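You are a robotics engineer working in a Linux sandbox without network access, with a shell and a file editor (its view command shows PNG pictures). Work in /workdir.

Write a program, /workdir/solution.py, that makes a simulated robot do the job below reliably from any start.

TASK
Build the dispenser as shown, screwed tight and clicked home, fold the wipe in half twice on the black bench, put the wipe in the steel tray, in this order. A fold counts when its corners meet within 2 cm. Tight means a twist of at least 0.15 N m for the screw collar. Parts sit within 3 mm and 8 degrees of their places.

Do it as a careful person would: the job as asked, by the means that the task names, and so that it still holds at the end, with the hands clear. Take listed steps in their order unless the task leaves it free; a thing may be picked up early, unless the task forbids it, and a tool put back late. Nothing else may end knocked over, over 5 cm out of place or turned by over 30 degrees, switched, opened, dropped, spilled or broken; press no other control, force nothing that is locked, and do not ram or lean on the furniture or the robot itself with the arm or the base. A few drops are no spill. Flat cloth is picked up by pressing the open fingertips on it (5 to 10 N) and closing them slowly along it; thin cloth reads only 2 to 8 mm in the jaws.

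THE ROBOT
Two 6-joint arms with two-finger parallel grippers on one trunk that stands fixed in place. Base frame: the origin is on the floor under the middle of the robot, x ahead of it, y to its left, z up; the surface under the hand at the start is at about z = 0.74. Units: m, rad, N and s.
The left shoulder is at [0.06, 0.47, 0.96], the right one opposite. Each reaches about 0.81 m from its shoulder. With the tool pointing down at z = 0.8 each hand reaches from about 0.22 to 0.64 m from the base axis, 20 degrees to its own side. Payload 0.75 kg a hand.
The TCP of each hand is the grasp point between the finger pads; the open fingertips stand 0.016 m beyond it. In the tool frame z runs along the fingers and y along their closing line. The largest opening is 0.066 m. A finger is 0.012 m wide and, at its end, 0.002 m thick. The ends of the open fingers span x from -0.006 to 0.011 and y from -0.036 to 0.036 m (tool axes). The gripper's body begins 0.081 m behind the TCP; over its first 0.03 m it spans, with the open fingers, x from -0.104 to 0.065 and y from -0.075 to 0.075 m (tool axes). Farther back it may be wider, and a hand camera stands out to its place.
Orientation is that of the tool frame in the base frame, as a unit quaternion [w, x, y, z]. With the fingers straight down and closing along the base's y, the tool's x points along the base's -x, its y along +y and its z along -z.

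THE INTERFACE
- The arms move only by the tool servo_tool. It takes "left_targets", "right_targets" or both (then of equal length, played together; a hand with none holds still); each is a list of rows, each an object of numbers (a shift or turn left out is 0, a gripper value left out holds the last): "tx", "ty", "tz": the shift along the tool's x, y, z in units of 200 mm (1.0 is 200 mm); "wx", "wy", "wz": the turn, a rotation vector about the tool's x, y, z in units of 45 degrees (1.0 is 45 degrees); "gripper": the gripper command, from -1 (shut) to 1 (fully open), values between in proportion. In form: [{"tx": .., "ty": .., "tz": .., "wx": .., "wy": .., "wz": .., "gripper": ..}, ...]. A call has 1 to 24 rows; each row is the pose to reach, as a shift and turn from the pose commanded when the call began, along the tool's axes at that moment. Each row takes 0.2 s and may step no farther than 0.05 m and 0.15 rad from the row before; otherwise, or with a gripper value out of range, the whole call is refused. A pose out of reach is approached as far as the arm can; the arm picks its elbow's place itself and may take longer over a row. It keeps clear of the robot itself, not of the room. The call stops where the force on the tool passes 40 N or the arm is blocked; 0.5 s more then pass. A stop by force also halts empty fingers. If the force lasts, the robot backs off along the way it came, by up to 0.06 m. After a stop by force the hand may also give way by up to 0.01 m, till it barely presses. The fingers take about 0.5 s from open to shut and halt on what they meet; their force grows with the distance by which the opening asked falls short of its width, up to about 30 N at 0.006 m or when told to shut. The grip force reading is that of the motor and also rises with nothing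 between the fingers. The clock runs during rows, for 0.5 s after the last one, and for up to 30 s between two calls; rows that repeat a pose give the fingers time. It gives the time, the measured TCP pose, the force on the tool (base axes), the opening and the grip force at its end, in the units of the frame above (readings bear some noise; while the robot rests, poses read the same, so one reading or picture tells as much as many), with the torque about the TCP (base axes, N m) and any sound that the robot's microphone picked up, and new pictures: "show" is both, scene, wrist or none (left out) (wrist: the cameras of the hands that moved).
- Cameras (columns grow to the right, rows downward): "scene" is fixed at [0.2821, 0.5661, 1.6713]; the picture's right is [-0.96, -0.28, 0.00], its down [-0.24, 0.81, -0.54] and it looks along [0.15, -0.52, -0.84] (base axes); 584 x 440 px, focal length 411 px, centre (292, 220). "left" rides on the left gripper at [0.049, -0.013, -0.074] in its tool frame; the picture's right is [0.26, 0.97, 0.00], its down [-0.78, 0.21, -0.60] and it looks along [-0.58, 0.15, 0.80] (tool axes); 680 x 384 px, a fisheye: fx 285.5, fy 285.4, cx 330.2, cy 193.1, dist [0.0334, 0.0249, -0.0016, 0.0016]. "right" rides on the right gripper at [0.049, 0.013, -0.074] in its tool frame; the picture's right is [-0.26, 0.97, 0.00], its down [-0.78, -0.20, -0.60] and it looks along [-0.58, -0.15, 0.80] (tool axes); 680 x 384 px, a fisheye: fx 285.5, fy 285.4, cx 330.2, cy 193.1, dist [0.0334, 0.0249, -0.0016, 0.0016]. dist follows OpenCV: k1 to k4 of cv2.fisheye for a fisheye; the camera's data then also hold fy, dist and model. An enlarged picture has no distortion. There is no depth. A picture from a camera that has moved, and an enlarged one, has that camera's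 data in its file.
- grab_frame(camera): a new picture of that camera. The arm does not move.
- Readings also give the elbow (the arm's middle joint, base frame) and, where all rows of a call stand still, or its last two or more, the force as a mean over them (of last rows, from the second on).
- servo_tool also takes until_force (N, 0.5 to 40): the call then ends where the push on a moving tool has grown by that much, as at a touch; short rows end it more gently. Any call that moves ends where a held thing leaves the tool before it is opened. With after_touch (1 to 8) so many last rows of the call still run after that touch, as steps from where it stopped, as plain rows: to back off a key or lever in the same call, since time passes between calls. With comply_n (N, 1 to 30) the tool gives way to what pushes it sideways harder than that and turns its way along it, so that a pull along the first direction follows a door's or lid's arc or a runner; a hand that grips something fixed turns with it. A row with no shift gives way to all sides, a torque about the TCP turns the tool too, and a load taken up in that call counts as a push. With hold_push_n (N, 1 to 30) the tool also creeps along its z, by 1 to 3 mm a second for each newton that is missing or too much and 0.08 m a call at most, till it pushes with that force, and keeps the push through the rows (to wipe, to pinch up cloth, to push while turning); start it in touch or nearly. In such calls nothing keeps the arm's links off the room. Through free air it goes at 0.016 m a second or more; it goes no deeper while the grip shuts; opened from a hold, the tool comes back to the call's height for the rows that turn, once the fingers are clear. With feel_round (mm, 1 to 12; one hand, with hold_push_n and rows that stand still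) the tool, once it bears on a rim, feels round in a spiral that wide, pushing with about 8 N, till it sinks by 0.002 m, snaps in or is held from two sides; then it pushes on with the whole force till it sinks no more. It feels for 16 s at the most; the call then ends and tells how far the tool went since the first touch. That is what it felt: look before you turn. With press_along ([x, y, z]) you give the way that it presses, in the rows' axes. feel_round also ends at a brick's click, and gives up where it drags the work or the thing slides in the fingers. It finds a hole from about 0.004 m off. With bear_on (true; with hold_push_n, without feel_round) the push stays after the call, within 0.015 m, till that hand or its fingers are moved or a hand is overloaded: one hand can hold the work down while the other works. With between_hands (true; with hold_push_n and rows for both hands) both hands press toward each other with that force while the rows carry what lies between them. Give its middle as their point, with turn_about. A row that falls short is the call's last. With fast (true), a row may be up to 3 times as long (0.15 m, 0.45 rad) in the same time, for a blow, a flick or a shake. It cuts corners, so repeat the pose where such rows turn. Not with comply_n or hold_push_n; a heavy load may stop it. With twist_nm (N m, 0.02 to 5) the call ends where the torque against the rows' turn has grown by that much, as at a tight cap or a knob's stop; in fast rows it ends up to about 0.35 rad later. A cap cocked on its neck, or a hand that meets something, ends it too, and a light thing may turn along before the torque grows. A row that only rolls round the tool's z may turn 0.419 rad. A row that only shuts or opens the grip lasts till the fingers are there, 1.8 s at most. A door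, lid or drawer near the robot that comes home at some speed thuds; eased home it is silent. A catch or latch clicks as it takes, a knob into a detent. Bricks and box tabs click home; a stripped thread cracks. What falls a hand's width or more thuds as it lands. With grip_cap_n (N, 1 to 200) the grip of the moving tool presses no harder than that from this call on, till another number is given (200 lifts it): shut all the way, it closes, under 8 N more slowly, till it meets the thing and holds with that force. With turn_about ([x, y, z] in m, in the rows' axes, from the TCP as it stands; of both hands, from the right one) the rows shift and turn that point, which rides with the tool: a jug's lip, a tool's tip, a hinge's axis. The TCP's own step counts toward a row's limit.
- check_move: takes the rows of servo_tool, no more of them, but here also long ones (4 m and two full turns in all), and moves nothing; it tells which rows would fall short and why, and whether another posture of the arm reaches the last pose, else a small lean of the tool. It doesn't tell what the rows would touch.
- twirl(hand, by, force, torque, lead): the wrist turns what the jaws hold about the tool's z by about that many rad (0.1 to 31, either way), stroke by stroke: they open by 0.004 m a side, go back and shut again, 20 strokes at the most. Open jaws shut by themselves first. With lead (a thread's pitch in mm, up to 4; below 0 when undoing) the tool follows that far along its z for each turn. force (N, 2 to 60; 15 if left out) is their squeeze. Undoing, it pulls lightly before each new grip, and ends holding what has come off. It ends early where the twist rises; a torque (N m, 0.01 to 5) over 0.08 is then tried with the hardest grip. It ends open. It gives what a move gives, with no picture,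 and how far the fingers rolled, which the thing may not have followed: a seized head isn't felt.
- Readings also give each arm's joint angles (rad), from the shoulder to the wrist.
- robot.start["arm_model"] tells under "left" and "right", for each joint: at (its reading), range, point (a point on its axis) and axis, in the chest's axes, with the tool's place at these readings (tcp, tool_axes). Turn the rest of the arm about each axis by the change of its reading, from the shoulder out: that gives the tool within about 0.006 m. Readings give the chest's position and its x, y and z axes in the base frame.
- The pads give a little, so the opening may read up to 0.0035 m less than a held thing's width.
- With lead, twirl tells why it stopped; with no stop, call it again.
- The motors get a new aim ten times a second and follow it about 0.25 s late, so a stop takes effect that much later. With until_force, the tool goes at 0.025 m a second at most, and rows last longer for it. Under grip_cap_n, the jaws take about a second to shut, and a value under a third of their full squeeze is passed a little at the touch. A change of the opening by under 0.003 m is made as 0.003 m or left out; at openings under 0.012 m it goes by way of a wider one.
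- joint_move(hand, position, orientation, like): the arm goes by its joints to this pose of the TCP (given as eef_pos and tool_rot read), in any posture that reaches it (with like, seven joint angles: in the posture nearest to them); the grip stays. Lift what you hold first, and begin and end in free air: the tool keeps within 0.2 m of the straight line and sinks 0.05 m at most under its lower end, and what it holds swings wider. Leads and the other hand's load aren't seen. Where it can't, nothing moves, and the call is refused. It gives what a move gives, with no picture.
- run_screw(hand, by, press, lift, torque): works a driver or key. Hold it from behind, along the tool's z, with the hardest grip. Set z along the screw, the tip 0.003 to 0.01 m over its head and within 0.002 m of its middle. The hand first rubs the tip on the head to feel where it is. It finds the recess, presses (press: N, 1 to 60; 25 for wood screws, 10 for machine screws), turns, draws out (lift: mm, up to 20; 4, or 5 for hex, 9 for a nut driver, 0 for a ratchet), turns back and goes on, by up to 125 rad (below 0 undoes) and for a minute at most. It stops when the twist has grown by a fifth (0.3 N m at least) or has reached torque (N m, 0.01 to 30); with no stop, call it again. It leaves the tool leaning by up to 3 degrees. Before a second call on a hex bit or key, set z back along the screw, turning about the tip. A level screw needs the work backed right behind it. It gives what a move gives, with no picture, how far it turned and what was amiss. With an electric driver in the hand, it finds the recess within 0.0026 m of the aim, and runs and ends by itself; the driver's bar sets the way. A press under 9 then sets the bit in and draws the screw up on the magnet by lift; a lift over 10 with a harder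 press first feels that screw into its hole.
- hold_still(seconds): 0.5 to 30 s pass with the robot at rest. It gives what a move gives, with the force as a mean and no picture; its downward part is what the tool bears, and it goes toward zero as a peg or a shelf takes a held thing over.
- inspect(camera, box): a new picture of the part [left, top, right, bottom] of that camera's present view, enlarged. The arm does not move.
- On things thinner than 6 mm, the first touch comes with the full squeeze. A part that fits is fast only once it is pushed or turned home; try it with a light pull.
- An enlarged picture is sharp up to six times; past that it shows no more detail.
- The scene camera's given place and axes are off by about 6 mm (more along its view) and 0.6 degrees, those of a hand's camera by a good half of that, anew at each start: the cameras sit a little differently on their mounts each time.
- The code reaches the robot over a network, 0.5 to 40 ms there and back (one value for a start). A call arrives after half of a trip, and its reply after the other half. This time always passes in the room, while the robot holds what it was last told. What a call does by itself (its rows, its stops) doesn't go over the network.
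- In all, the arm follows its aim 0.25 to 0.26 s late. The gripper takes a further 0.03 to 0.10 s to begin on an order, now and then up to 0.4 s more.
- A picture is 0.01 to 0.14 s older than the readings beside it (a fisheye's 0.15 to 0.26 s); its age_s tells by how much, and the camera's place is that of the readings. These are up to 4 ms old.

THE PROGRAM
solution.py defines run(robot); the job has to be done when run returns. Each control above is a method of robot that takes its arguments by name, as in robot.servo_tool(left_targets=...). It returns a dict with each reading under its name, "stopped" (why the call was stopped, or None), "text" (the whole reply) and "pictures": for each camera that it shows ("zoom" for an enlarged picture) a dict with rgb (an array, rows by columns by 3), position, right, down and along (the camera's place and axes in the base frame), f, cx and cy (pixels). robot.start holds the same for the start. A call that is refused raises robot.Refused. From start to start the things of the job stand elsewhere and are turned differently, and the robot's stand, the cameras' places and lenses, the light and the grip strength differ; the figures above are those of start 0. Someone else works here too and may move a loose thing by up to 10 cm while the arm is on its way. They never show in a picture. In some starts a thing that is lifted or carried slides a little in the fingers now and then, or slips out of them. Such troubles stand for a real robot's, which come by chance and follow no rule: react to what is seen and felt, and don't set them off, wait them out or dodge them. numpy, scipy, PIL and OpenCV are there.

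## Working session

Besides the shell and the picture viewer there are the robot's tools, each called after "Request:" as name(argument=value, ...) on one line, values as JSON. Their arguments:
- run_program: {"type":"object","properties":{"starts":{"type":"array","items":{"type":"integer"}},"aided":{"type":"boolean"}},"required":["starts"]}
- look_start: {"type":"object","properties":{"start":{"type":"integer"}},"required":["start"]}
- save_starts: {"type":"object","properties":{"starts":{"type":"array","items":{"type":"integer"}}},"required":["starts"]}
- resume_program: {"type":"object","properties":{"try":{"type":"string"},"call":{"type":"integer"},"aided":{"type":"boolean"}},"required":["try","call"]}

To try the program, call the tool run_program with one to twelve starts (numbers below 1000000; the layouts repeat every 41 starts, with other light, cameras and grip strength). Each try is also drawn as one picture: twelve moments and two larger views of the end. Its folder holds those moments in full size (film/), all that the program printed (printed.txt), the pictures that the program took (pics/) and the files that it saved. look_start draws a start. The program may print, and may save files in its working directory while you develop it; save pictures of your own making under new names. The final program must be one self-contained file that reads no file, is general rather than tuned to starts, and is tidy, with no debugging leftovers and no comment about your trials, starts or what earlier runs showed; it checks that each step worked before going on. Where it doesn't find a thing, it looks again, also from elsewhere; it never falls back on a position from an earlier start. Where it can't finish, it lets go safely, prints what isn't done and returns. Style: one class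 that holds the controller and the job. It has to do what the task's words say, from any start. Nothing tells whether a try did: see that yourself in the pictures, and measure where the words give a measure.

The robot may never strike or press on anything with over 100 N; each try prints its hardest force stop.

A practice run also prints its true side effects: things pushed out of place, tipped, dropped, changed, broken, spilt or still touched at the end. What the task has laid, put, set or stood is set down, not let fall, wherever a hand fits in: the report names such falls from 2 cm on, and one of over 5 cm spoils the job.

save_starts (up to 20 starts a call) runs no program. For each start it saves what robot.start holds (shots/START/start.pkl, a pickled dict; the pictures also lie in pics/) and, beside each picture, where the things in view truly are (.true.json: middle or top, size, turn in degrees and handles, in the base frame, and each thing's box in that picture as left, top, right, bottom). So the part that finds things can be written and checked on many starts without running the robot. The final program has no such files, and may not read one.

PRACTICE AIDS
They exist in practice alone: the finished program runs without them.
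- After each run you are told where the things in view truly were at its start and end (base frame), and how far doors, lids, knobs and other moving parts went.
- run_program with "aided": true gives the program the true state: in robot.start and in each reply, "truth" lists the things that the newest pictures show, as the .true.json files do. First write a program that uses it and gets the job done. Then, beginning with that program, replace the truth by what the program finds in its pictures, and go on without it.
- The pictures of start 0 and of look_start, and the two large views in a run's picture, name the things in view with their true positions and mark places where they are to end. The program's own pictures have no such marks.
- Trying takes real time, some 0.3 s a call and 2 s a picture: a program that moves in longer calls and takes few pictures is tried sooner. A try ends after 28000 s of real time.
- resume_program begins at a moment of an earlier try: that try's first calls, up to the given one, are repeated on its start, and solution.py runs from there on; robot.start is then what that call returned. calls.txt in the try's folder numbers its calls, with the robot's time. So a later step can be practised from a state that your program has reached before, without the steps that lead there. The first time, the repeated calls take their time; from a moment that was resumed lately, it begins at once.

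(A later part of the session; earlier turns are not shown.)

```bash
cd /workdir && cat src/70_wipe.py
```

```text
    # ------------------------------------------------------------------ seeing the wipe

    @staticmethod
    def paleness(view, colours):
        """How much brighter and bluer than the bench in a view these colours are: about 1 for the wipe."""
        pixels = view.rgb[::4, ::4].reshape(-1, 3)
        share = pixels[:, 1] / np.percentile(pixels[:, 1], 98)
        ratios = np.log((colours + 5) / (np.median(pixels[np.abs(share - 0.48) < 0.17], axis=0) + 5))
        red, green, blue = np.moveaxis(ratios, -1, 0)
        return np.maximum(green, 0.1 * green) + 1.4 * np.maximum(green + blue - 2 * red, 0)

    def cloth(self, views, centre, reach, cell):
        """Points of the largest pale patch on the bench within reach of a centre, and points seen to be bare."""
        counts = np.full(2, 4 * int(reach / cell / 2))
        origin = centre[:2] - (counts - 1) * cell / 2
        points = np.dstack([origin + np.moveaxis(np.indices(counts), 0, 2) * cell, np.full(counts, BENCH)])
        votes = 0
        for view in views:
            image, weight = self.chart(view, origin, cell, counts, BENCH + 0.003)
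            votes += weight * np.sign(self.paleness(view, cv2.GaussianBlur(image, (0, 0), 0.8)) - 0.5)
        free = (self.room_at(points) > 0) & (np.abs(apply(inverse(self.places['tray'].pose), points)).max(2) > 0.112)
        patches, _ = ndimage.label(ndimage.binary_opening((votes > 0) & free))
        return points[patches == np.bincount(patches.ravel(), minlength=2)[1:].argmax() + 1], points[votes < 0]

    def find_wipe(self):
        """Look down on the wipe and renew the places of its corners."""
        arm, centre = self.right, self.wipe.mean(0)
        way = azimuth(centre - arm.shoulder)
        spot = arm.shoulder + heading(way) * np.clip(norm((centre - arm.shoulder)[:2]) - 0.12, 0.3, 0.45)
        self.park(self.left)
        views = self.tour(arm, [(*spot[:2], 0.97, way + yaw, lean, way) for yaw, lean in ((0.6, 0), (0, -0.35), (-0.6, 0))])
        points, _ = self.cloth(views, centre, 0.32, 0.002)
        self.show_cloth('wipe', views, centre, 0.32, 0.002, points)  # dev
        first = self.bisector(self.corner(self.wipe, 0, 1)) + np.pi
        first += wrap(np.radians(cv2.minAreaRect(points[:, :2].astype(np.float32))[2] + 45) - first, np.pi / 2)
        step = -np.sign(np.linalg.det(self.corner(self.wipe, 0, 1))) * np.pi / 2
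        self.wipe = np.array([self.apex(points, heading(first + i * step)) for i in range(4)])

    @staticmethod
    def apex(points, outward):
        """Where the two edges meet that bound the points at a right-angled corner."""
        sides = [heading(azimuth(outward) + way * np.pi / 4) for way in (-1, 1)]
        near = points[points @ outward > (points @ outward).max() - 0.018]
        return Z * BENCH + sum(side * np.percentile(near @ side, 99) for side in sides)

    def find_corner(self, arm, corner, reach, depth=np.inf):
        """How far from its supposed place the hand's camera shows a corner of the wipe, or None if it doesn't.

        What lies more than depth across from that place doesn't count.
        """
        view, point = self.look(arm), corner[:3, 3]
        points, bare = self.cloth([view], point, reach + 0.025, 0.001)
        points = points[(points - point) @ corner[:3, 1] < depth]
        self.show_cloth('corner', [view], point, reach + 0.025, 0.001, points)  # dev
        if len(points) < 300:
            return None
        apex = self.apex(points, -heading(self.bisector(corner)))
        return apex - point if np.sum(norm(bare - apex) < 0.015) > 300 and norm(apex - point) < reach else None

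    # ------------------------------------------------------------------ planning for the wipe

    @staticmethod
    def corner(outline, index, other):
        """The frame of a corner of an outline: its y runs along the edge to the other corner, its x along the second."""
        edges = unit(outline[[(2 * index - other) % 4, other % 4]] - outline[index])
        return pose(outline[index], np.vstack([edges, Z]).T)

    @staticmethod
    def bisector(corner):
        return azimuth(corner[:, 0] + corner[:, 1])

    @staticmethod
    def tiptoe(point, yaw, leans):
        """Tool poses with the fingertips at a point; a lean is a level vector, as long as the fingers lean that way."""
        T = np.zeros((*np.shape(leans)[:-1], 4, 4)) + np.eye(4)
        T[..., :3, :3] = Rotation.from_rotvec(np.cross(leans, Z)).as_matrix() @ downward(yaw)
        return shifted(T, point - T[..., :3, :3] @ TIP + Z * 0.005 * np.abs(T[..., 2, :1]))

    def map_room(self):
        """Note for each cell over the bench how far it is from the nearest thing."""
        tops, rim = np.full(MAP_SIZE[:2], -1), apply(self.places['tray'].pose, resample(FORMS['tray'].lines[0], CELL)[0])
        cells = np.clip(np.round((np.vstack([self.obstacles('tray'), rim]) - MAP_ORIGIN) / CELL).astype(int), 0, MAP_SIZE - 1)
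        np.maximum.at(tops, tuple(cells[:, :2].T), cells[:, 2])
        self.room = ndimage.distance_transform_edt(ndimage.grey_closing(tops, 5)[..., None] < np.arange(MAP_SIZE[2])) * CELL

    def room_at(self, points):
        cells = np.clip(((points - MAP_ORIGIN) / CELL + 0.5).astype(int), 0, MAP_SIZE - 1)
        return self.room[cells[..., 0], cells[..., 1], cells[..., 2]]

    def stance(self, arm, corner, gap, spots, yaw, leans, costs, opening=0.02):
        """The cheapest of these leans with which the fingertips can stand at spots in a corner's frame.

        The hand keeps within gap of the fingertips on the side of the other hand.
        """
        probes = HAND_PROBES[:, :3] + np.outer(HAND_PROBES[:, 4], Y * opening)
        for point in apply(corner, spots):
            T = self.tiptoe(point, yaw, leans)
            q, strain = self.joints(arm, T), self.strain(arm, T)
            costs = costs + strain ** 2 + 100 * (strain > 0.95) * strain + 100 * (np.abs(q[:, 5] - q[:, 0] + yaw) > np.pi)
            chosen = costs < costs.min() + 50
            T, q, leans, costs = T[chosen], q[chosen], leans[chosen], costs[chosen]
            hand = probes @ T[:, :3, :3].transpose(0, 2, 1) + T[:, None, :3, 3]
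            pitch = q[:, 1:3].sum(1, keepdims=True)
            forearm = (T[:, :3, 3] - arm.lengths[2] * T[:, :3, 2]
                       - np.arange(0, 0.25, 0.04)[:, None, None] * (heading(q[:, 0]) * np.sin(pitch) + Z * np.cos(pitch)))
            room = np.minimum((self.room_at(hand) - HAND_PROBES[:, 3]).min(1), self.room_at(forearm).min(0) - 0.05)
            room = np.minimum(room, gap - ((hand - point) @ corner[:3, 1]).max(1))
            floor = (hand[..., 2] - HAND_PROBES[:, 3]).min(1) - BENCH + 0.012
            lack = np.maximum(0, -np.minimum(room, floor))
            costs = costs + 0.5 * np.exp(-np.maximum(room, 0) / 0.01) + 100 * (lack > 0) + 1e4 * lack
        best = costs.argmin()
        return Record(arm=arm, point=apply(corner, spots[0]), yaw=yaw, lean=leans[best], cost=costs[best])

    def pinching(self, route):
        """The stance for pinching the wipe at the start of a route, with both fingertips down."""
        source, style, options = route.source, route.style, []
        spots, wanted = np.outer([style.bite, style.bite + style.slide], X + Y), source[:3, :3] @ (X + Y) * style.lean
        for skew in (-0.2, 0, 0.2):
            leans = np.outer(np.arange(-20, 21) * 0.05, heading(route.yaw + skew))
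            options.append(self.stance(route.arm, source, style.gap, spots, route.yaw + skew, leans,
                                       style.care * norm(leans - wanted) ** 2 + 12 * skew ** 2, style.opening))
        return min(options, key=lambda option: option.cost)

    def passing(self, route, stop):
        """The stance at a stop of a hand's route."""
        target, (*spot, swivel, along, across, care) = route.target, stop
        yaw = route.yaw + route.turn + swivel * np.sign(np.linalg.det(target))
        leans = (LEANS + [along, across, 0]) @ target[:3, :3].T
        stance = self.stance(route.arm, target, route.style.gap, [spot], yaw, leans, care * norm(LEANS) ** 2)
        return self.displaced(stance, target[:3, 0] * route.style.drift * (stance.lean @ target[:3, 0]))

    def watching(self, route, stop):
        """A stance at this stop from which the hand's camera shows the bench round the route's target."""
        here, options = self.tool(route.arm), []
        view, spots = self.imagine(route.arm, here), apply(route.target, lathe((0, 15), (0, 40))[::6])
        for change in np.mgrid[-2:3, -1:2, -1:2].reshape(3, -1).T * 0.3:
            stance = self.passing(route, np.add(stop, [0, 0, 0, *change, 0]))
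            seen = self.in_sight(view, apply(here @ inverse(self.tiptoe(stance.point, stance.yaw, stance.lean)), spots))
            stance.cost += change @ change + 5 * np.mean(~seen)
            options.append(stance)
        return min(options, key=lambda option: option.cost)

    def plan_route(self, arm, source, target, style, limit):
        """How a hand, either way round, can bring a part of the wipe from source to target at a cost under the limit."""
        best, way = Record(cost=np.inf), azimuth(source[:3, 3] - arm.shoulder)
        for yaw in way + wrap(self.bisector(source) - way + np.array([0, np.pi])):
            route = Record(arm=arm, source=source, target=target, style=style, yaw=yaw, cost=0,
                           turn=wrap(azimuth(target[:, 1]) - azimuth(source[:, 1])))
            ends = [stops[-1] for stops, _, _ in style.legs]
            for stop in (ends[-1], None, *ends[:-1][:2]):
                if route.cost < min(limit, best.cost):
                    route.cost += (self.passing(route, stop) if stop else self.pinching(route)).cost
            if route.cost < min(limit, best.cost):
                best = route
        return best

    def plan_routes(self, before, after, sources, targets, styles, limit):
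        """How both hands can bring two corners of one outline to two corners of another."""
        plan = Record(cost=0, routes=[])
        for arm, way, style in zip(self.arms, (1, -1), styles):
            plan.routes.append(self.plan_route(arm, self.corner(before, *sources[::way]), self.corner(after, *targets[::way]),
                                               style, limit - plan.cost))
            plan.cost += plan.routes[-1].cost
        return plan

    def spare_room(self, outline):
        """How far the wipe would lie from the things on the bench and from its front edge."""
        rim = resample(outline, 0.015)[0]
        return min(self.room_at(rim).min(), outline[:, 0].min() - self.places['nest'].pose[0, 3] + NEST_SETBACK)

    def plan_laying(self, outline, limit=100):
        """How to draw the folded wipe by its closed corner over the rim of the tray and into its middle."""
        best, tray, source = Record(cost=np.inf), self.places['tray'].pose, self.corner(outline, 2, 3)
        for way in np.pi / 2 + wrap(azimuth(tray[:, 0]), np.pi / 2) + np.array([-0.6, 0.6]):
            change = wrap(way - self.bisector(source))
            target = pose(tray[:3, 3] - heading(way) * 0.105, turn(Z * change) @ source[:3, :3])
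            tail = apply(source, (0.07, 0.07, 0)) - target[:3, 3]
            cost = 2 * change ** 2 + 30 * np.cross(tail, heading(way))[2] ** 2
            route = self.plan_route(self.right, source, target, TRAY_LAYING, min(limit, best.cost) - cost)
            if route.cost < np.inf:
                best = Record(cost=cost + route.cost, routes=[route], result=apply(target @ inverse(source), outline))
        return best

    def plan_second_fold(self, outline, limit=100):
        """How to turn one end of the halved wipe over onto the other; corners 0 and 1 are those of its open side."""
        best = Record(cost=np.inf)
        for end in ([0, 3], [1, 2]):
            sources = sorted(end, key=lambda i: -outline[i, 1])
            targets = [i ^ 1 for i in sources]
            after = outline + unit(outline[sources[0]] - outline[targets[0]]) * HAUL
            after[sources] = (after[sources] + after[targets]) / 2
            room = self.spare_room(after)
            if room < 0.008:
                continue
            result, bound = after[sorted(targets) + end[::-1]], min(limit, best.cost)
            cost = 0.02 / room + self.plan_laying(result, bound).cost
            plan = self.plan_routes(outline, after, sources, targets, [TURNING_OVER[i // 2] for i in sources], bound - cost)
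            if plan.cost == np.inf:
                continue
            first, second = routes = plan.routes if sources == end else plan.routes[::-1]
            cost += plan.cost + self.passing(Record(**{**vars(second), 'style': LOWERING}), LOWERING.legs[-1][0][-1]).cost
            cost += self.plan_route(first.arm, first.target @ EAR, first.target, MATCHING, bound - cost).cost
            if cost < bound:
                cost += self.plan_smoothing([first.arm], first.target @ EAR, MATCHING.gap).cost
            if cost < bound:
                best = Record(cost=cost, routes=routes, result=result)
        return best

    def plan_first_fold(self, outline):
        """How to lift the open wipe by one side, lay half of it down and bring that side back onto the other."""
        best, places = Record(cost=100), []
        for x, y, yaw in np.mgrid[0.22:0.62:0.02, -0.24:0.2:0.02, -np.pi:np.pi:np.pi / 12].reshape(3, -1).T:
            after = apply(pose((x, y, BENCH), turn(Z * yaw)), HALVED)
            room = self.spare_room(after)
            if room > 0.015:
                places.append((0.04 / room, after))
        for cost, after in sorted(places, key=lambda place: norm(place[1].mean(0)[:2] - [0.45, 0]))[:500]:
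            cost += self.plan_second_fold(after, best.cost - cost).cost
            for i in range(4):
                sources, targets = ([i, (i + 1) % 4], [0, 1]) if outline[i, 1] > outline[(i + 1) % 4, 1] else ([(i + 1) % 4, i], [1, 0])
                change = wrap(azimuth(after[1] - after[0]) - azimuth(outline[(i + 1) % 4] - outline[i]))
                if abs(change) < 2.0 and cost < best.cost:
                    plan = self.plan_routes(outline, after, sources, targets, [FIRST_FOLD] * 2, best.cost - cost)
                    if plan.cost + cost < best.cost:
                        best = Record(cost=plan.cost + cost, routes=plan.routes, result=after)
        return best

    # ------------------------------------------------------------------ handling the wipe

    @staticmethod
    def displaced(stance, shift):
        return Record(**{**vars(stance), 'point': stance.point + shift})

    def touch_down(self, arm, goal):
        """Set the open fingertips on the bench and bear on them."""
        self.move(arm, shifted(goal, Z * 0.012), speed=0.01, relax=True)
        self.settle(arm, shifted(goal, Z * 0.012), TIP, 0.0015)
        self.move(arm, shifted(goal, -Z * 0.001), speed=0.005, free=False, steady=True)
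        for _ in range(4):
            before = self.tool(arm)
            self.press(arm, TIP, 4)
            self.note('touch', arm.name, offset(goal, before, TIP)[:3], offset(goal, self.tool(arm), TIP)[:3], 'roll', self.tool(arm)[2, 1], arm.force)  # dev
            if offset(before, self.tool(arm), TIP)[2] > -0.0012:
                break

    def gather(self, routes):
        """Shut the jaws slowly along the bench, giving way inward as the corners rise between them."""
        starts = [self.tool(route.arm) for route in routes]
        for _ in range(4):
            widths, moves = np.r_[np.arange(0, max(route.arm.width for route in routes), 0.005)[::-1], 0, 0], []
            for route, start in zip(routes, starts):
                arm, slide = route.arm, route.source[:3, :3] @ (X + Y) * route.style.slide
                openings = np.minimum(widths, arm.width)
                path = [self.joints(arm, shifted(start, slide * (1 - opening / route.style.opening))) for opening in openings]
                moves.append((arm, path + self.loading(arm, TIP, 3), openings))
            if not self.drive(moves, free=False, steady=True, grip_cap_n=200)['stopped']:
                break

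    def posture(self, stance):
        return self.joints(stance.arm, self.tiptoe(stance.point, stance.yaw, stance.lean))

    def carry(self, stops, speed=0.016):
        """Move the hands together through the stops, each a list of stances; the fingertips go straight."""
        arms, postures, rows = [stance.arm for stance in stops[0]], np.array([list(map(self.posture, stop)) for stop in stops]), []
        for before, after in zip(postures, postures[1:]):
            ends = [(self.tool(arm, a), self.tool(arm, b)) for arm, a, b in zip(arms, before, after)]
            for share in self.eased(max(max(norm(offset(A, B, TIP)[:3]) / speed, angle_between(A, B) / max(0.08, 2.4 * speed)) for A, B in ends)):
                poses = map(self.tool, arms, before + share * (after - before))
                rows.append([self.joints(arm, shifted(T, apply(A + share * (B - A) - T, TIP))) for arm, T, (A, B) in zip(arms, poses, ends)])
        paths = np.swapaxes(rows, 0, 1)
        for _ in range(4):
            if not self.drive([(arm, path, None) for arm, path in zip(arms, paths)], free=False)['stopped']:
                return
            paths = paths[:, sum(norm(path - arm.q) for arm, path in zip(arms, paths)).argmin():]
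        raise Mishap('a hand is blocked')

    def follow(self, routes, leg):
        """Move the hands through a leg of their routes; if they are to look then, their cameras end on the targets."""
        ways = []
        for route in routes:
            (*stops, last), speed, reach = route.style.legs[leg]
            ways.append([route.stance] + [self.passing(route, stop) for stop in stops])
            route.stance = self.watching(route, last) if reach else self.passing(route, last)
            ways[-1].append(route.stance)
        self.note('stances', *[[(round(s.cost, 1), round(np.degrees(s.yaw)), *(np.linalg.solve(r.target[:3, :3], s.lean)[:2] * 100).round().astype(int).tolist()) for s in way[1:]] for r, way in zip(routes, ways)])  # dev
        self.carry(list(zip(*ways)), speed)
        self.probe('wipe', 'leg')  # dev
        if reach:
            self.aim_at_corners(routes, reach)

    def straddle(self, route):
        """Set a hand's fingertips on either side of what it is to pinch."""
        arm, stance = route.arm, self.pinching(route)
        self.travel(arm, self.tiptoe(stance.point + Z * 0.035, stance.yaw, stance.lean), route.style.opening)
        miss = self.seen_source(route, self.find_corner(arm, route.source, 0.04, 0.038 if route.style is MATCHING else np.inf))
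        if miss is not None:
            route.source = shifted(route.source, miss)
        stance = route.stance = self.pinching(route)
        self.note('stance', arm.name, stance.point, 'yaw', np.degrees(stance.yaw), 'lean', stance.lean @ heading(self.bisector(route.source)), 'cost', stance.cost, 'seen', miss)  # dev
        self.touch_down(arm, self.tiptoe(stance.point, stance.yaw, stance.lean))

    def pinch(self, routes):
        """Take hold of the wipe where the routes begin and lift it a little."""
        for _ in range(4):
            for route in routes:
                self.straddle(route)
            self.probe('wipe', 'set')  # dev
            self.gather(routes)
            self.probe('wipe', 'shut')  # dev
            down = [self.displaced(route.stance, apply(self.tool(route.arm), TIP) - route.stance.point) for route in routes]
            for route, stance in zip(routes, down):
                route.stance = self.displaced(stance, route.source[:3, :3] @ [0.005, 0, 0.035])
            self.carry([down, [route.stance for route in routes]], 0.012)
            for route in routes:
                self.anchor(route.arm)
            self.probe('wipe', 'held')  # dev
            routes = [route for route in routes if not 0.0006 < route.arm.width < 0.012]
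            if not routes:
                return
        raise Mishap("the wipe can't be pinched")

    def release(self, routes):
        """Open the jaws no more than the cloth needs and draw the fingers out of it."""
        for stance in (route.stance for route in routes):
            self.settle(stance.arm, self.tiptoe(stance.point, stance.yaw, stance.lean), TIP, 0.002)
        self.routes = routes  # dev
        self.probe('wipe', 'down')  # dev
        self.call('servo_tool', **{route.arm.name + '_targets': [{'gripper': self.grip_value(route.style.slack)}] * 3 for route in routes})
        for route in routes:
            self.carry([[self.displaced(route.stance, route.target[:3, :3] @ shift)] for shift in [0 * Z] + route.style.exit], 0.01)
        self.probe('wipe', 'laid', [routes[0].arm])  # dev

    def aim_at_corners(self, routes, reach):
        """Look where the corners lie that the held ones are to meet."""
        misses = np.array([self.seen(route, self.find_corner(route.arm, route.target, reach)) for route in routes])
        along = unit(sum(route.target[:3, 0] for route in routes))
        ahead = np.outer(misses @ along, along)
        for route, shift in zip(routes, ahead + (misses - ahead).mean(0)):
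            route.target = shifted(route.target, shift)

    def bring(self, routes):
        """Pinch the wipe and follow the planned routes."""
        self.routes = routes  # dev
        self.pinch(routes)
        for leg in range(len(routes[0].style.legs)):
            self.follow(routes, leg)

    def fold_again(self, routes):
        """Turn the end over so that its open corner lands beside the wipe, take that corner anew and lay it on its mate.

        A hand can't turn over with what it holds, so this corner lies flat only in the second grip.
        """
        first, second = routes
        self.bring(routes)
        self.release([first])
        self.smooth([first.arm], first.target @ EAR, MATCHING.gap)
        self.probe('wipe', 'ear')  # dev
        first, second.style = self.plan_route(first.arm, first.target @ EAR, first.target, MATCHING, np.inf), LOWERING
        self.routes = [first]  # dev
        self.pinch([first])
        self.routes = [first, second]  # dev
        for leg in range(len(MATCHING.legs)):
            self.follow([first, second], leg)
        self.release([second])
        self.release([first])

    def plan_smoothing(self, arms, corner, gap=np.inf):
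        """The best stance of one of these hands for walking along a side of the folded wipe to a corner."""
        spots, options = [(x, 0.02, 0) for x in (0.09, 0.02)], []
        for arm in arms:
            way = azimuth(corner[:3, 3] - arm.shoulder)
            for yaw in way + wrap(azimuth(corner[:, 1]) - way + np.array([0, np.pi])):
                leans = np.outer(np.arange(-20, 21) * 0.05, heading(yaw))
                options.append(self.stance(arm, corner, gap, spots, yaw, leans, norm(leans) ** 2, 0.058))
        return min(options, key=lambda option: option.cost)

    def smooth(self, arms, corner, gap=np.inf):
        """Walk the fingertips from the crease to a corner: the rear one pins the wipe while the other strokes ahead."""
        stance, ahead = self.plan_smoothing(arms, corner, gap), -corner[:3, 0]
        arm, openings = stance.arm, np.linspace(0.013, 0.063, 10)
        start = self.tiptoe(stance.point, stance.yaw, stance.lean)
        self.note('smooth', arm.name, stance.cost, stance.lean)  # dev
        self.travel(arm, shifted(start, Z * 0.04), openings[0])
        self.touch_down(arm, shifted(start, Z * 0.003))
        rear = stance.point - ahead * openings[0] / 2
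        for step in range(3):
            way = 1 - 2 * (step % 2)
            pin = rear + ahead * (step // 2 * np.ptp(openings) + step % 2 * openings[-1])
            pin[2] = BENCH + offset(start, self.tool(arm), TIP)[2] - abs(self.tool(arm)[2, 1]) * arm.width / 2 - 0.001
            widths = np.pad(openings[::way], 1, 'edge')
            path = [self.joints(arm, turned(shifted(start, pin - stance.point + ahead * way * width / 2), np.cross(ahead, Z) * way * 0.08, pin))
                    for width in widths]
            self.drive([(arm, path + self.loading(arm, TIP, 3), widths)], free=False)
            T = self.tool(arm)  # dev
            self.note('walk', step, *sorted([apply(inverse(corner) @ T, TIP + Y * s * arm.width / 2) for s in (1, -1)], key=lambda p: -p[0]), arm.force)  # dev
        self.rise(arm, 0.04)

    def peering(self, corner, arms):
        """The best stance for looking at a corner from outside, where the edges of its layers show."""
        options, inward = [], self.bisector(corner)
        for arm in arms:
            way = azimuth(corner[:3, 3] - arm.shoulder)
            for skew in (-0.5, 0, 0.5):
                costs = 4 * norm(LEANS - 0.3 * heading(inward)) ** 2 + 2 * skew ** 2
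                options.append(self.stance(arm, corner, np.inf, [(-0.015, -0.015, 0.035)], way + wrap(inward + skew - way), LEANS, costs, OPENING))
        return min(options, key=lambda option: option.cost)

    def make_way(self, arm, corner):
        """Take the other hand away if it is near a corner where this one is to work."""
        other = self.arms[arm is self.left]
        if norm(self.tool(other)[:3, 3] - corner[:3, 3]) < 0.27:
            self.park(other)

    def show_cloth(self, *words): pass  # dev
```

```bash
cd /workdir && cat src/00_head.py src/10_class.py src/20_arm.py
```

```text
"""Build the alcohol dispenser, fold the wipe twice and lay it in the steel tray.

Poses are 4 x 4 matrices in the base frame; units are m, rad and N.
"""
from types import SimpleNamespace as Record

import cv2
import numpy as np
from scipy import ndimage
from scipy.spatial import ConvexHull, cKDTree
from scipy.spatial.transform import Rotation

X, Y, Z = np.eye(3)
BENCH = 0.74                # height of the bench top
FINGERTIP = 0.016           # how far the fingertips stand beyond the TCP
OPENING = 0.066             # largest opening of the jaws
PARTS_AREA = (0.50, 0.27), (0.31, 0.37)     # middle and half sizes of where things are looked for
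WIPE_AREA = (0.48, -0.08), (0.20, 0.28)
TRAY_AREA = (0.48, -0.38), (0.20, 0.24)
LEAFLET_AREA = (0.82, 0.15), (0.16, 0.30)
STATIONS = {    # where the hands look from: x, y, z, yaw, lean and the azimuth of the lean
    'left': [(0.36, 0.24, 0.98, 0.0, 0.2, 3.1), (0.42, 0.12, 0.97, 0.9, 0.3, -1.6), (0.52, 0.32, 0.96, 1.3, 0.35, -0.3),
             (0.55, 0.46, 0.97, 0.1, 0.2, 3.1), (0.34, 0.50, 0.97, -0.4, 0.35, 2.8), (0.33, 0.35, 0.96, -1.6, 0.25, 1.6),
             (0.56, 0.33, 0.95, -2.1, 0.35, 0.3), (0.47, 0.13, 0.98, -0.6, 0.1, -0.6), (0.44, 0.38, 0.98, 0.0, 0.1, 3.1)],
    'right': [(0.42, -0.35, 0.98, -0.9, 0.2, 2.2), (0.42, -0.42, 0.98, 0.6, 0.25, -2.2),
              (0.52, -0.22, 0.97, 1.7, 0.3, -0.5), (0.36, -0.12, 1.0, 1.2, 0.25, -2.4),
              (0.40, -0.06, 1.0, 0.0, 0.15, 2.5), (0.50, -0.05, 0.96, -1.2, 0.35, 1.2)]}
ROW_KEYS = ('tx', 'ty', 'tz', 'wx', 'wy', 'wz')


def unit(v):
    v = np.asarray(v, float)
    return v / np.maximum(np.linalg.norm(v, axis=-1, keepdims=True), 1e-12)


def norm(v):
    return np.linalg.norm(v, axis=-1)


def wrap(angle, period=2 * np.pi):
    return (angle + period / 2) % period - period / 2


def heading(angle):
    return np.stack([np.cos(angle), np.sin(angle), 0.0 * angle], axis=-1)


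def azimuth(v):
    return np.arctan2(v[..., 1], v[..., 0])


def turn(vector):
    """Rotation matrix of a rotation vector."""
    return cv2.Rodrigues(np.asarray(vector, float))[0]


def turn_vector(matrix):
    return Rotation.from_matrix(matrix).as_rotvec()


def angle_between(A, B):
    return np.arccos(np.clip((np.sum(A[:3, :3] * B[:3, :3]) - 1) / 2, -1, 1))


def pose(position=(0, 0, 0), rotation=np.eye(3)):
    T = np.eye(4)
    T[:3, :3], T[:3, 3] = rotation, position
    return T


def inverse(T):
    return pose(-T[:3, :3].T @ T[:3, 3], T[:3, :3].T)


def apply(T, points):
    return np.asarray(points) @ T[:3, :3].T + T[:3, 3]


def shifted(T, shift):
    moved = T.copy()
    moved[..., :3, 3] += shift
    return moved


def turned(T, vector, centre=None):
    """The pose turned by a rotation vector (base axes) about a point, by default its own origin."""
    centre = T[:3, 3] if centre is None else centre
    R = turn(vector)
    return pose(centre + R @ (T[:3, 3] - centre), R @ T[:3, :3])


def offset(A, B, point=(0, 0, 0)):
    """How far a point that rides with a pose shifts, and how far the pose turns, from A to B."""
    return np.r_[apply(B, point) - apply(A, point), turn_vector(B[:3, :3] @ A[:3, :3].T)]


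def swing(a, b):
    """Shortest rotation vector that takes direction a to direction b."""
    axis = np.cross(a, b)
    return unit(axis) * np.arctan2(norm(axis), np.dot(a, b))


def downward(yaw, lean=0.0, toward=0.0):
    """Tool axes with the fingers down, turned by yaw, the fingers then leant toward an azimuth."""
    return turn(np.cross(heading(toward), Z) * lean) @ turn(Z * yaw) @ np.diag([-1.0, 1.0, -1.0])


# What may be wrong with an arm's readings, as standard deviations: joint zeros, place of the shoulder,
# place and turn of the camera on the hand.
ARM_ERRORS = np.array([0.012, 0.008, 0.008, 0.05, 0.04, 0.055] + [0.007] * 3 + [0.004] * 3 + [0.006] * 3)
STIFFNESS = np.array([43, 265, 227, 10, 37, 10.4])     # of the joints, N m per rad


class Unfinished(Exception):
    """A step of the job can't be done."""


class Mishap(Exception):
    """Something has gone wrong that another attempt may put right."""


class DispenserJob:
    """The controller and the job."""

    def __init__(self, robot):
        self.robot = robot
        self.left, self.right = self.arms = [self.describe_arm(name) for name in ('left', 'right')]
        self.places = {}        # where each thing that isn't in a hand stands
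        self.sightings = []     # what the cameras have seen of these places
        self.missing = {}       # where things that have gone astray were last
        self.built = []         # the parts that are in their places
        self.ground = None      # outline of the part of the bench where they stood
        self.sounds = ''        # what the microphone has picked up during the present step

    @staticmethod
    def given_pose(picture):
        axes = np.array([picture['right'], picture['down'], picture['along']]).T
        return pose(picture['position'], Rotation.from_matrix(axes).as_matrix())

    # ------------------------------------------------------------------ kinematics

    def describe_arm(self, name):
        """Geometry, friction estimate and calibration of one arm."""
        start = self.robot.start
        model = start['arm_model'][name]
        used = [0, 1, 3, 4, 5, 6]
        at = np.array(model['at'])[used]
        axes = np.array(model['axis'])[used]
        _, shoulder, elbow, _, wrist, _ = np.array(model['point'])[used]
        upper, fore, hand = elbow - shoulder, wrist - elbow, np.array(model['tcp']) - wrist
        arm = Record(
            name=name, shoulder=shoulder + start['chest position'], lengths=norm([upper, fore, hand]),
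            crook=np.arctan2(upper[:2] @ unit((wrist - shoulder)[:2]), upper[2]) - at[1],
            signs=np.sign([axes[0, 2], 1, 1, axes[3] @ fore, 1, axes[5] @ hand]),
            limits=np.array(model['range'])[used],
            sag=np.array([0, -0.009, -0.004, 0, 0, 0]),                     # middle of each joint's dead band
            play=np.array([0.0065, 0.012, 0.009, 0.003, 0.0025, 0.0055]),   # half of its width
            unsure=False,                                                   # the robot has changed its own aim
            errors=np.zeros(len(ARM_ERRORS)), held=None, rested=True,
            balance=self.white_balance(start['pictures'][name]['rgb']))
        self.note_readings(arm, start)
        arm.command = arm.q + arm.sag
        arm.mount = inverse(self.forward(arm, arm.q)) @ self.given_pose(start['pictures'][name])
        arm.lens = self.make_view(arm, start['pictures'][name])
        return arm

    @staticmethod
    def forward(arm, q):
        """Tool pose at these joint angles."""
        upper, fore, hand = arm.lengths
        a, b = q[1] + arm.crook, q[1] + q[2]
        waist = turn(Z * q[0])
        R = waist @ turn(Y * b) @ turn(Z * q[3]) @ turn(Y * q[4]) @ turn(Z * q[5])
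        wrist = waist @ [upper * np.sin(a) + fore * np.sin(b), 0, upper * np.cos(a) + fore * np.cos(b)]
        return pose(arm.shoulder + wrist + hand * R[:, 2], R)

    @staticmethod
    def backward(arm, T):
        """Joint angles (elbow up, wrist bent down) for tool poses; the arm is stretched if they are too far."""
        upper, fore, hand = arm.lengths
        wrist = T[..., :3, 3] - hand * T[..., :3, 2] - arm.shoulder
        reach = np.minimum(norm(wrist), upper + fore - 1e-6)
        waist, zenith = azimuth(wrist), np.arctan2(norm(wrist[..., :2]), wrist[..., 2])
        a = zenith - np.arccos((upper ** 2 + reach ** 2 - fore ** 2) / (2 * upper * reach))
        b = zenith + np.arccos((fore ** 2 + reach ** 2 - upper ** 2) / (2 * fore * reach))
        c, s = np.cos(waist), np.sin(waist)
        axes = [[c * np.cos(b), s * np.cos(b), -np.sin(b)], [-s, c, 0 * b], [c * np.sin(b), s * np.sin(b), np.cos(b)]]
        W = np.einsum('ij...,...jk->ik...', axes, T[..., :3, :3])
        return np.array([waist, a - arm.crook, b - a + arm.crook, np.arctan2(W[1, 2], W[0, 2]),
                         np.arccos(np.clip(W[2, 2], -1, 1)), np.arctan2(W[2, 1], -W[2, 0])]).T

    def tool(self, arm, q=None, errors=None):
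        """Where the tool truly is at these (or the present) joint readings."""
        q = arm.q if q is None else q
        errors = arm.errors if errors is None else errors
        return shifted(self.forward(arm, q + errors[:6]), errors[6:9])

    def joints(self, arm, T):
        """The joint readings at which the tool truly has this pose."""
        return self.backward(arm, shifted(T, -arm.errors[6:9])) - arm.errors[:6]

    def strain(self, arm, T):
        """How awkward poses are for the arm: 0 is easy, 1 or more is not to be used."""
        q = self.joints(arm, T)
        bend = q[..., 2] - arm.crook
        room = np.minimum(q - arm.limits[:, 0], arm.limits[:, 1] - q)[..., [0, 1, 3, 4, 5]].min(-1)
        return np.max([(0.85 - bend) / 0.4, (bend - 2.2) / 0.35, (0.7 - q[..., 4]) / 0.52, (0.4 - room) / 0.33], 0, initial=0)

    # ------------------------------------------------------------------ motion

    def note_readings(self, arm, reply):
        w, x, y, z = reply[arm.name + '_tool_rot']
        arm.q = self.backward(arm, pose(reply[arm.name + '_eef_pos'], Rotation.from_quat([x, y, z, w]).as_matrix()))
        arm.posture = list(reply[arm.name + '_joint angles'])
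        arm.width = reply[arm.name + '_grip_width']
        arm.force = np.array(reply.get(arm.name + '_mean force', reply[arm.name + '_contact_force']))
        arm.torque = np.array(reply[arm.name + '_ft_torque'])

    def call(self, control, **arguments):
        """Use one of the robot's controls and note what it reads afterwards."""
        reply = getattr(self.robot, control)(**arguments)
        self.sounds += str(reply.get('heard') or '')
        for arm in self.arms:
            self.note_readings(arm, reply)
        return reply

    def drive(self, moves, free=True, relax=False, steady=False, **options):
        """Play joint paths of equal length, given as (arm, joint rows, openings or None).

        Each joint is aimed past its target by its dead band; with steady, the way of the whole path counts for
        that. In free air what is left over teaches the band. With relax the aim ends in the middle of the band,
        where the joint doesn't creep.
        """
        plans, pushes = [], []
        for arm, path, openings in moves:
            way = np.vstack([arm.q, path])
            index, span = np.arange(1, len(way)), len(way) if steady else 2
            ahead = way[np.minimum(index + span, len(path))] - way[np.maximum(index - span - 1, 0)]
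            push = np.clip(ahead / 0.0015, -1, 1) ** 3
            aims = way[1:] + arm.sag + arm.play * push
            plans.append((arm, np.vstack([aims, aims[-1], way[-1] + arm.sag]) if relax else aims, openings))
            pushes.append(push[-1])
        reply = self.play(plans, **options)
        for (arm, path, _), push in zip(moves, pushes):
            if free and not arm.unsure:
                miss = np.clip(path[-1] - arm.q, -0.015, 0.015) * (np.abs(push) > 0.9)
                arm.sag += miss * [0.4, 0.4, 0.4, 0.3, 0.2, 0.3]
                arm.play = np.clip(arm.play + 0.08 * miss * push, 0.001, 0.02)
        return reply

    def play(self, plans, **options):
        """Send the motors these aims, given as (arm, joint rows, openings or None); steps that are too long are split."""
        arms, aims, done = [arm for arm, _, _ in plans], np.stack([aims for _, aims, _ in plans], axis=1), 0
        while done < len(aims):
            origins, rows = [inverse(self.forward(arm, arm.command)) for arm in arms], np.zeros((len(arms), 6))
            targets = {arm.name + '_targets': [] for arm in arms}
            for _ in range(24):
                commands, before = np.array([arm.command for arm in arms]), rows
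                for share in 0.5 ** np.arange(12):
                    between = commands + share * (aims[done] - commands)
                    rows = np.array([offset(pose(), origin @ self.forward(arm, q)) for arm, origin, q in zip(arms, origins, between)])
                    if np.all(norm((rows - before).reshape(-1, 2, 3)) < (0.0495, 0.148)):
                        break
                for (arm, _, openings), arm.command, row in zip(plans, between, rows / np.repeat([0.2, np.pi / 4], 3)):
                    grip = {} if openings is None else {'gripper': self.grip_value(np.take(openings, done, mode='clip'))}
                    targets[arm.name + '_targets'].append(dict(zip(ROW_KEYS, row.tolist()), **grip))
                done += share == 1
                if done == len(aims):
                    break
            reply = self.call('servo_tool', **targets, **options)
            for arm in arms:
                arm.rested = False
                if reply['stopped'] or 'out of reach' in reply['text']:
                    arm.command, arm.unsure = arm.q + arm.sag, True
            if reply['stopped']:
                break
        for arm in arms:
            self.check_grip(arm, reply)
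        return reply

    @staticmethod
    def grip_value(opening):
        return float(np.clip(2 * opening / OPENING - 1, -1, 1))

    def anchor(self, arm):
        """In free air, give the motors an aim that is known again."""
        if arm.unsure:
            aim = arm.q + arm.sag
            T = self.forward(arm, aim)
            x, y, z, w = Rotation.from_matrix(T[:3, :3]).as_quat().tolist()
            self.call('joint_move', hand=arm.name, position=T[:3, 3].tolist(), orientation=[w, x, y, z], like=arm.posture)
            self.note('anchor', aim - arm.sag - arm.q)  # dev
            arm.command, arm.unsure, arm.rested = aim, False, False

    def line(self, arm, goal, start=None, speed=0.034, rows=None):
        """Joint rows along the straight line to a pose, easing off at the end; speed is the longest step."""
        start = self.tool(arm) if start is None else start
        first, last = self.joints(arm, start), self.joints(arm, goal)

        def between(s):
            return pose(start[:3, 3] + s * (goal - start)[:3, 3], self.tool(arm, first + s * (last - first))[:3, :3])

        shares = np.linspace(0, 1, 13)
        poses = [between(s) for s in shares]
        effort = np.cumsum([0] + [max(norm((b - a)[:3, 3]) / speed, angle_between(a, b) / 0.105, 1e-6)
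                                  for a, b in zip(poses, poses[1:])])
        steps = self.eased(rows or effort[-1]) * effort[-1]
        return np.array([self.joints(arm, between(s)) for s in np.interp(steps, effort, shares)])

    @staticmethod
    def eased(length):
        """Fractions of a way that is so many full steps long, with short first and last steps."""
        steps = np.r_[0.6, np.ones(max(0, int(np.ceil(length - 1.4)))), 0.6, 0.2]
        return np.cumsum(steps) / steps.sum()

    def move(self, arm, goal, opening=None, speed=0.034, **options):
        return self.drive([(arm, self.line(arm, goal, speed=speed), opening)], **options)

    def nudge(self, arm, point, shift):
        """Shift a point of the tool a little by three joints alone; friction keeps the others just where they are."""
        here, joints = self.tool(arm), np.eye(6)[[1, 3, 4]]
        effect = np.array([offset(here, self.tool(arm, arm.q + 1e-3 * joint), point)[:3] for joint in joints]) * 1e3
        change = np.linalg.solve(effect @ effect.T + 4e-4 * np.eye(3), effect @ shift) @ joints
        shares = np.linspace(0, 1, int(norm(shift) / 0.003) + 2)[1:]
        return self.drive([(arm, arm.q + np.outer(shares, change), None)], free=False, relax=True, steady=True)

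    @staticmethod
    def slant(arm, point):
        """The way that a point goes, for each unit of depth, when the shoulder alone lowers it."""
        lever = point - arm.shoulder
        return heading(azimuth(lever)) * lever[2] / norm(lever[:2]) - Z

    def settle(self, arm, goal, point, tolerance):
        """Bring a point of the tool, which is near its place, right there."""
        slant = self.slant(arm, apply(goal, point))
        for _ in range(7):
            miss = offset(self.tool(arm), goal, point)[:3]
            aside = miss + slant * miss[2]
            self.note('settle', aside[:2], miss[2] * 1000)  # dev
            if norm(aside) < tolerance and abs(miss[2]) < 0.0018:
                break
            if norm(aside) < 0.0035:
                self.nudge(arm, point, miss if abs(miss[2]) > 0.0012 else aside)
            else:
                self.move(arm, goal, speed=0.015, relax=True)

    def jaws(self, arm, opening, **options):
        """Open or shut the jaws where the hand stands."""
        rows = [{'gripper': self.grip_value(opening)}] * 2
        return self.call('servo_tool', **{arm.name + '_targets': rows}, **options)

    def loading(self, arm, point, force=0.0, twist=0.0):
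        """How far to aim each joint ahead for a point of the tool to bear straight down and to twist clockwise."""
        here = self.tool(arm)
        effect = np.array([offset(here, self.tool(arm, arm.q - nudge), point) for nudge in 1e-4 * np.eye(6)]) * 1e4
        return (force * effect[:, 2] + twist * effect[:, 5]) / STIFFNESS

    def press(self, arm, point, force, twist=0.0):
        """Load what the tool touches or holds."""
        shares = np.r_[np.linspace(0, 1, int(force / 3) + 2)[1:], 1]
        path = arm.q + np.outer(shares, self.loading(arm, point, force, twist))
        return self.drive([(arm, path, None)], free=False, steady=True)

    def ease(self, arm):
        """Let the arm stand without pushing."""
        return self.drive([(arm, [arm.q], None)], free=False)
```

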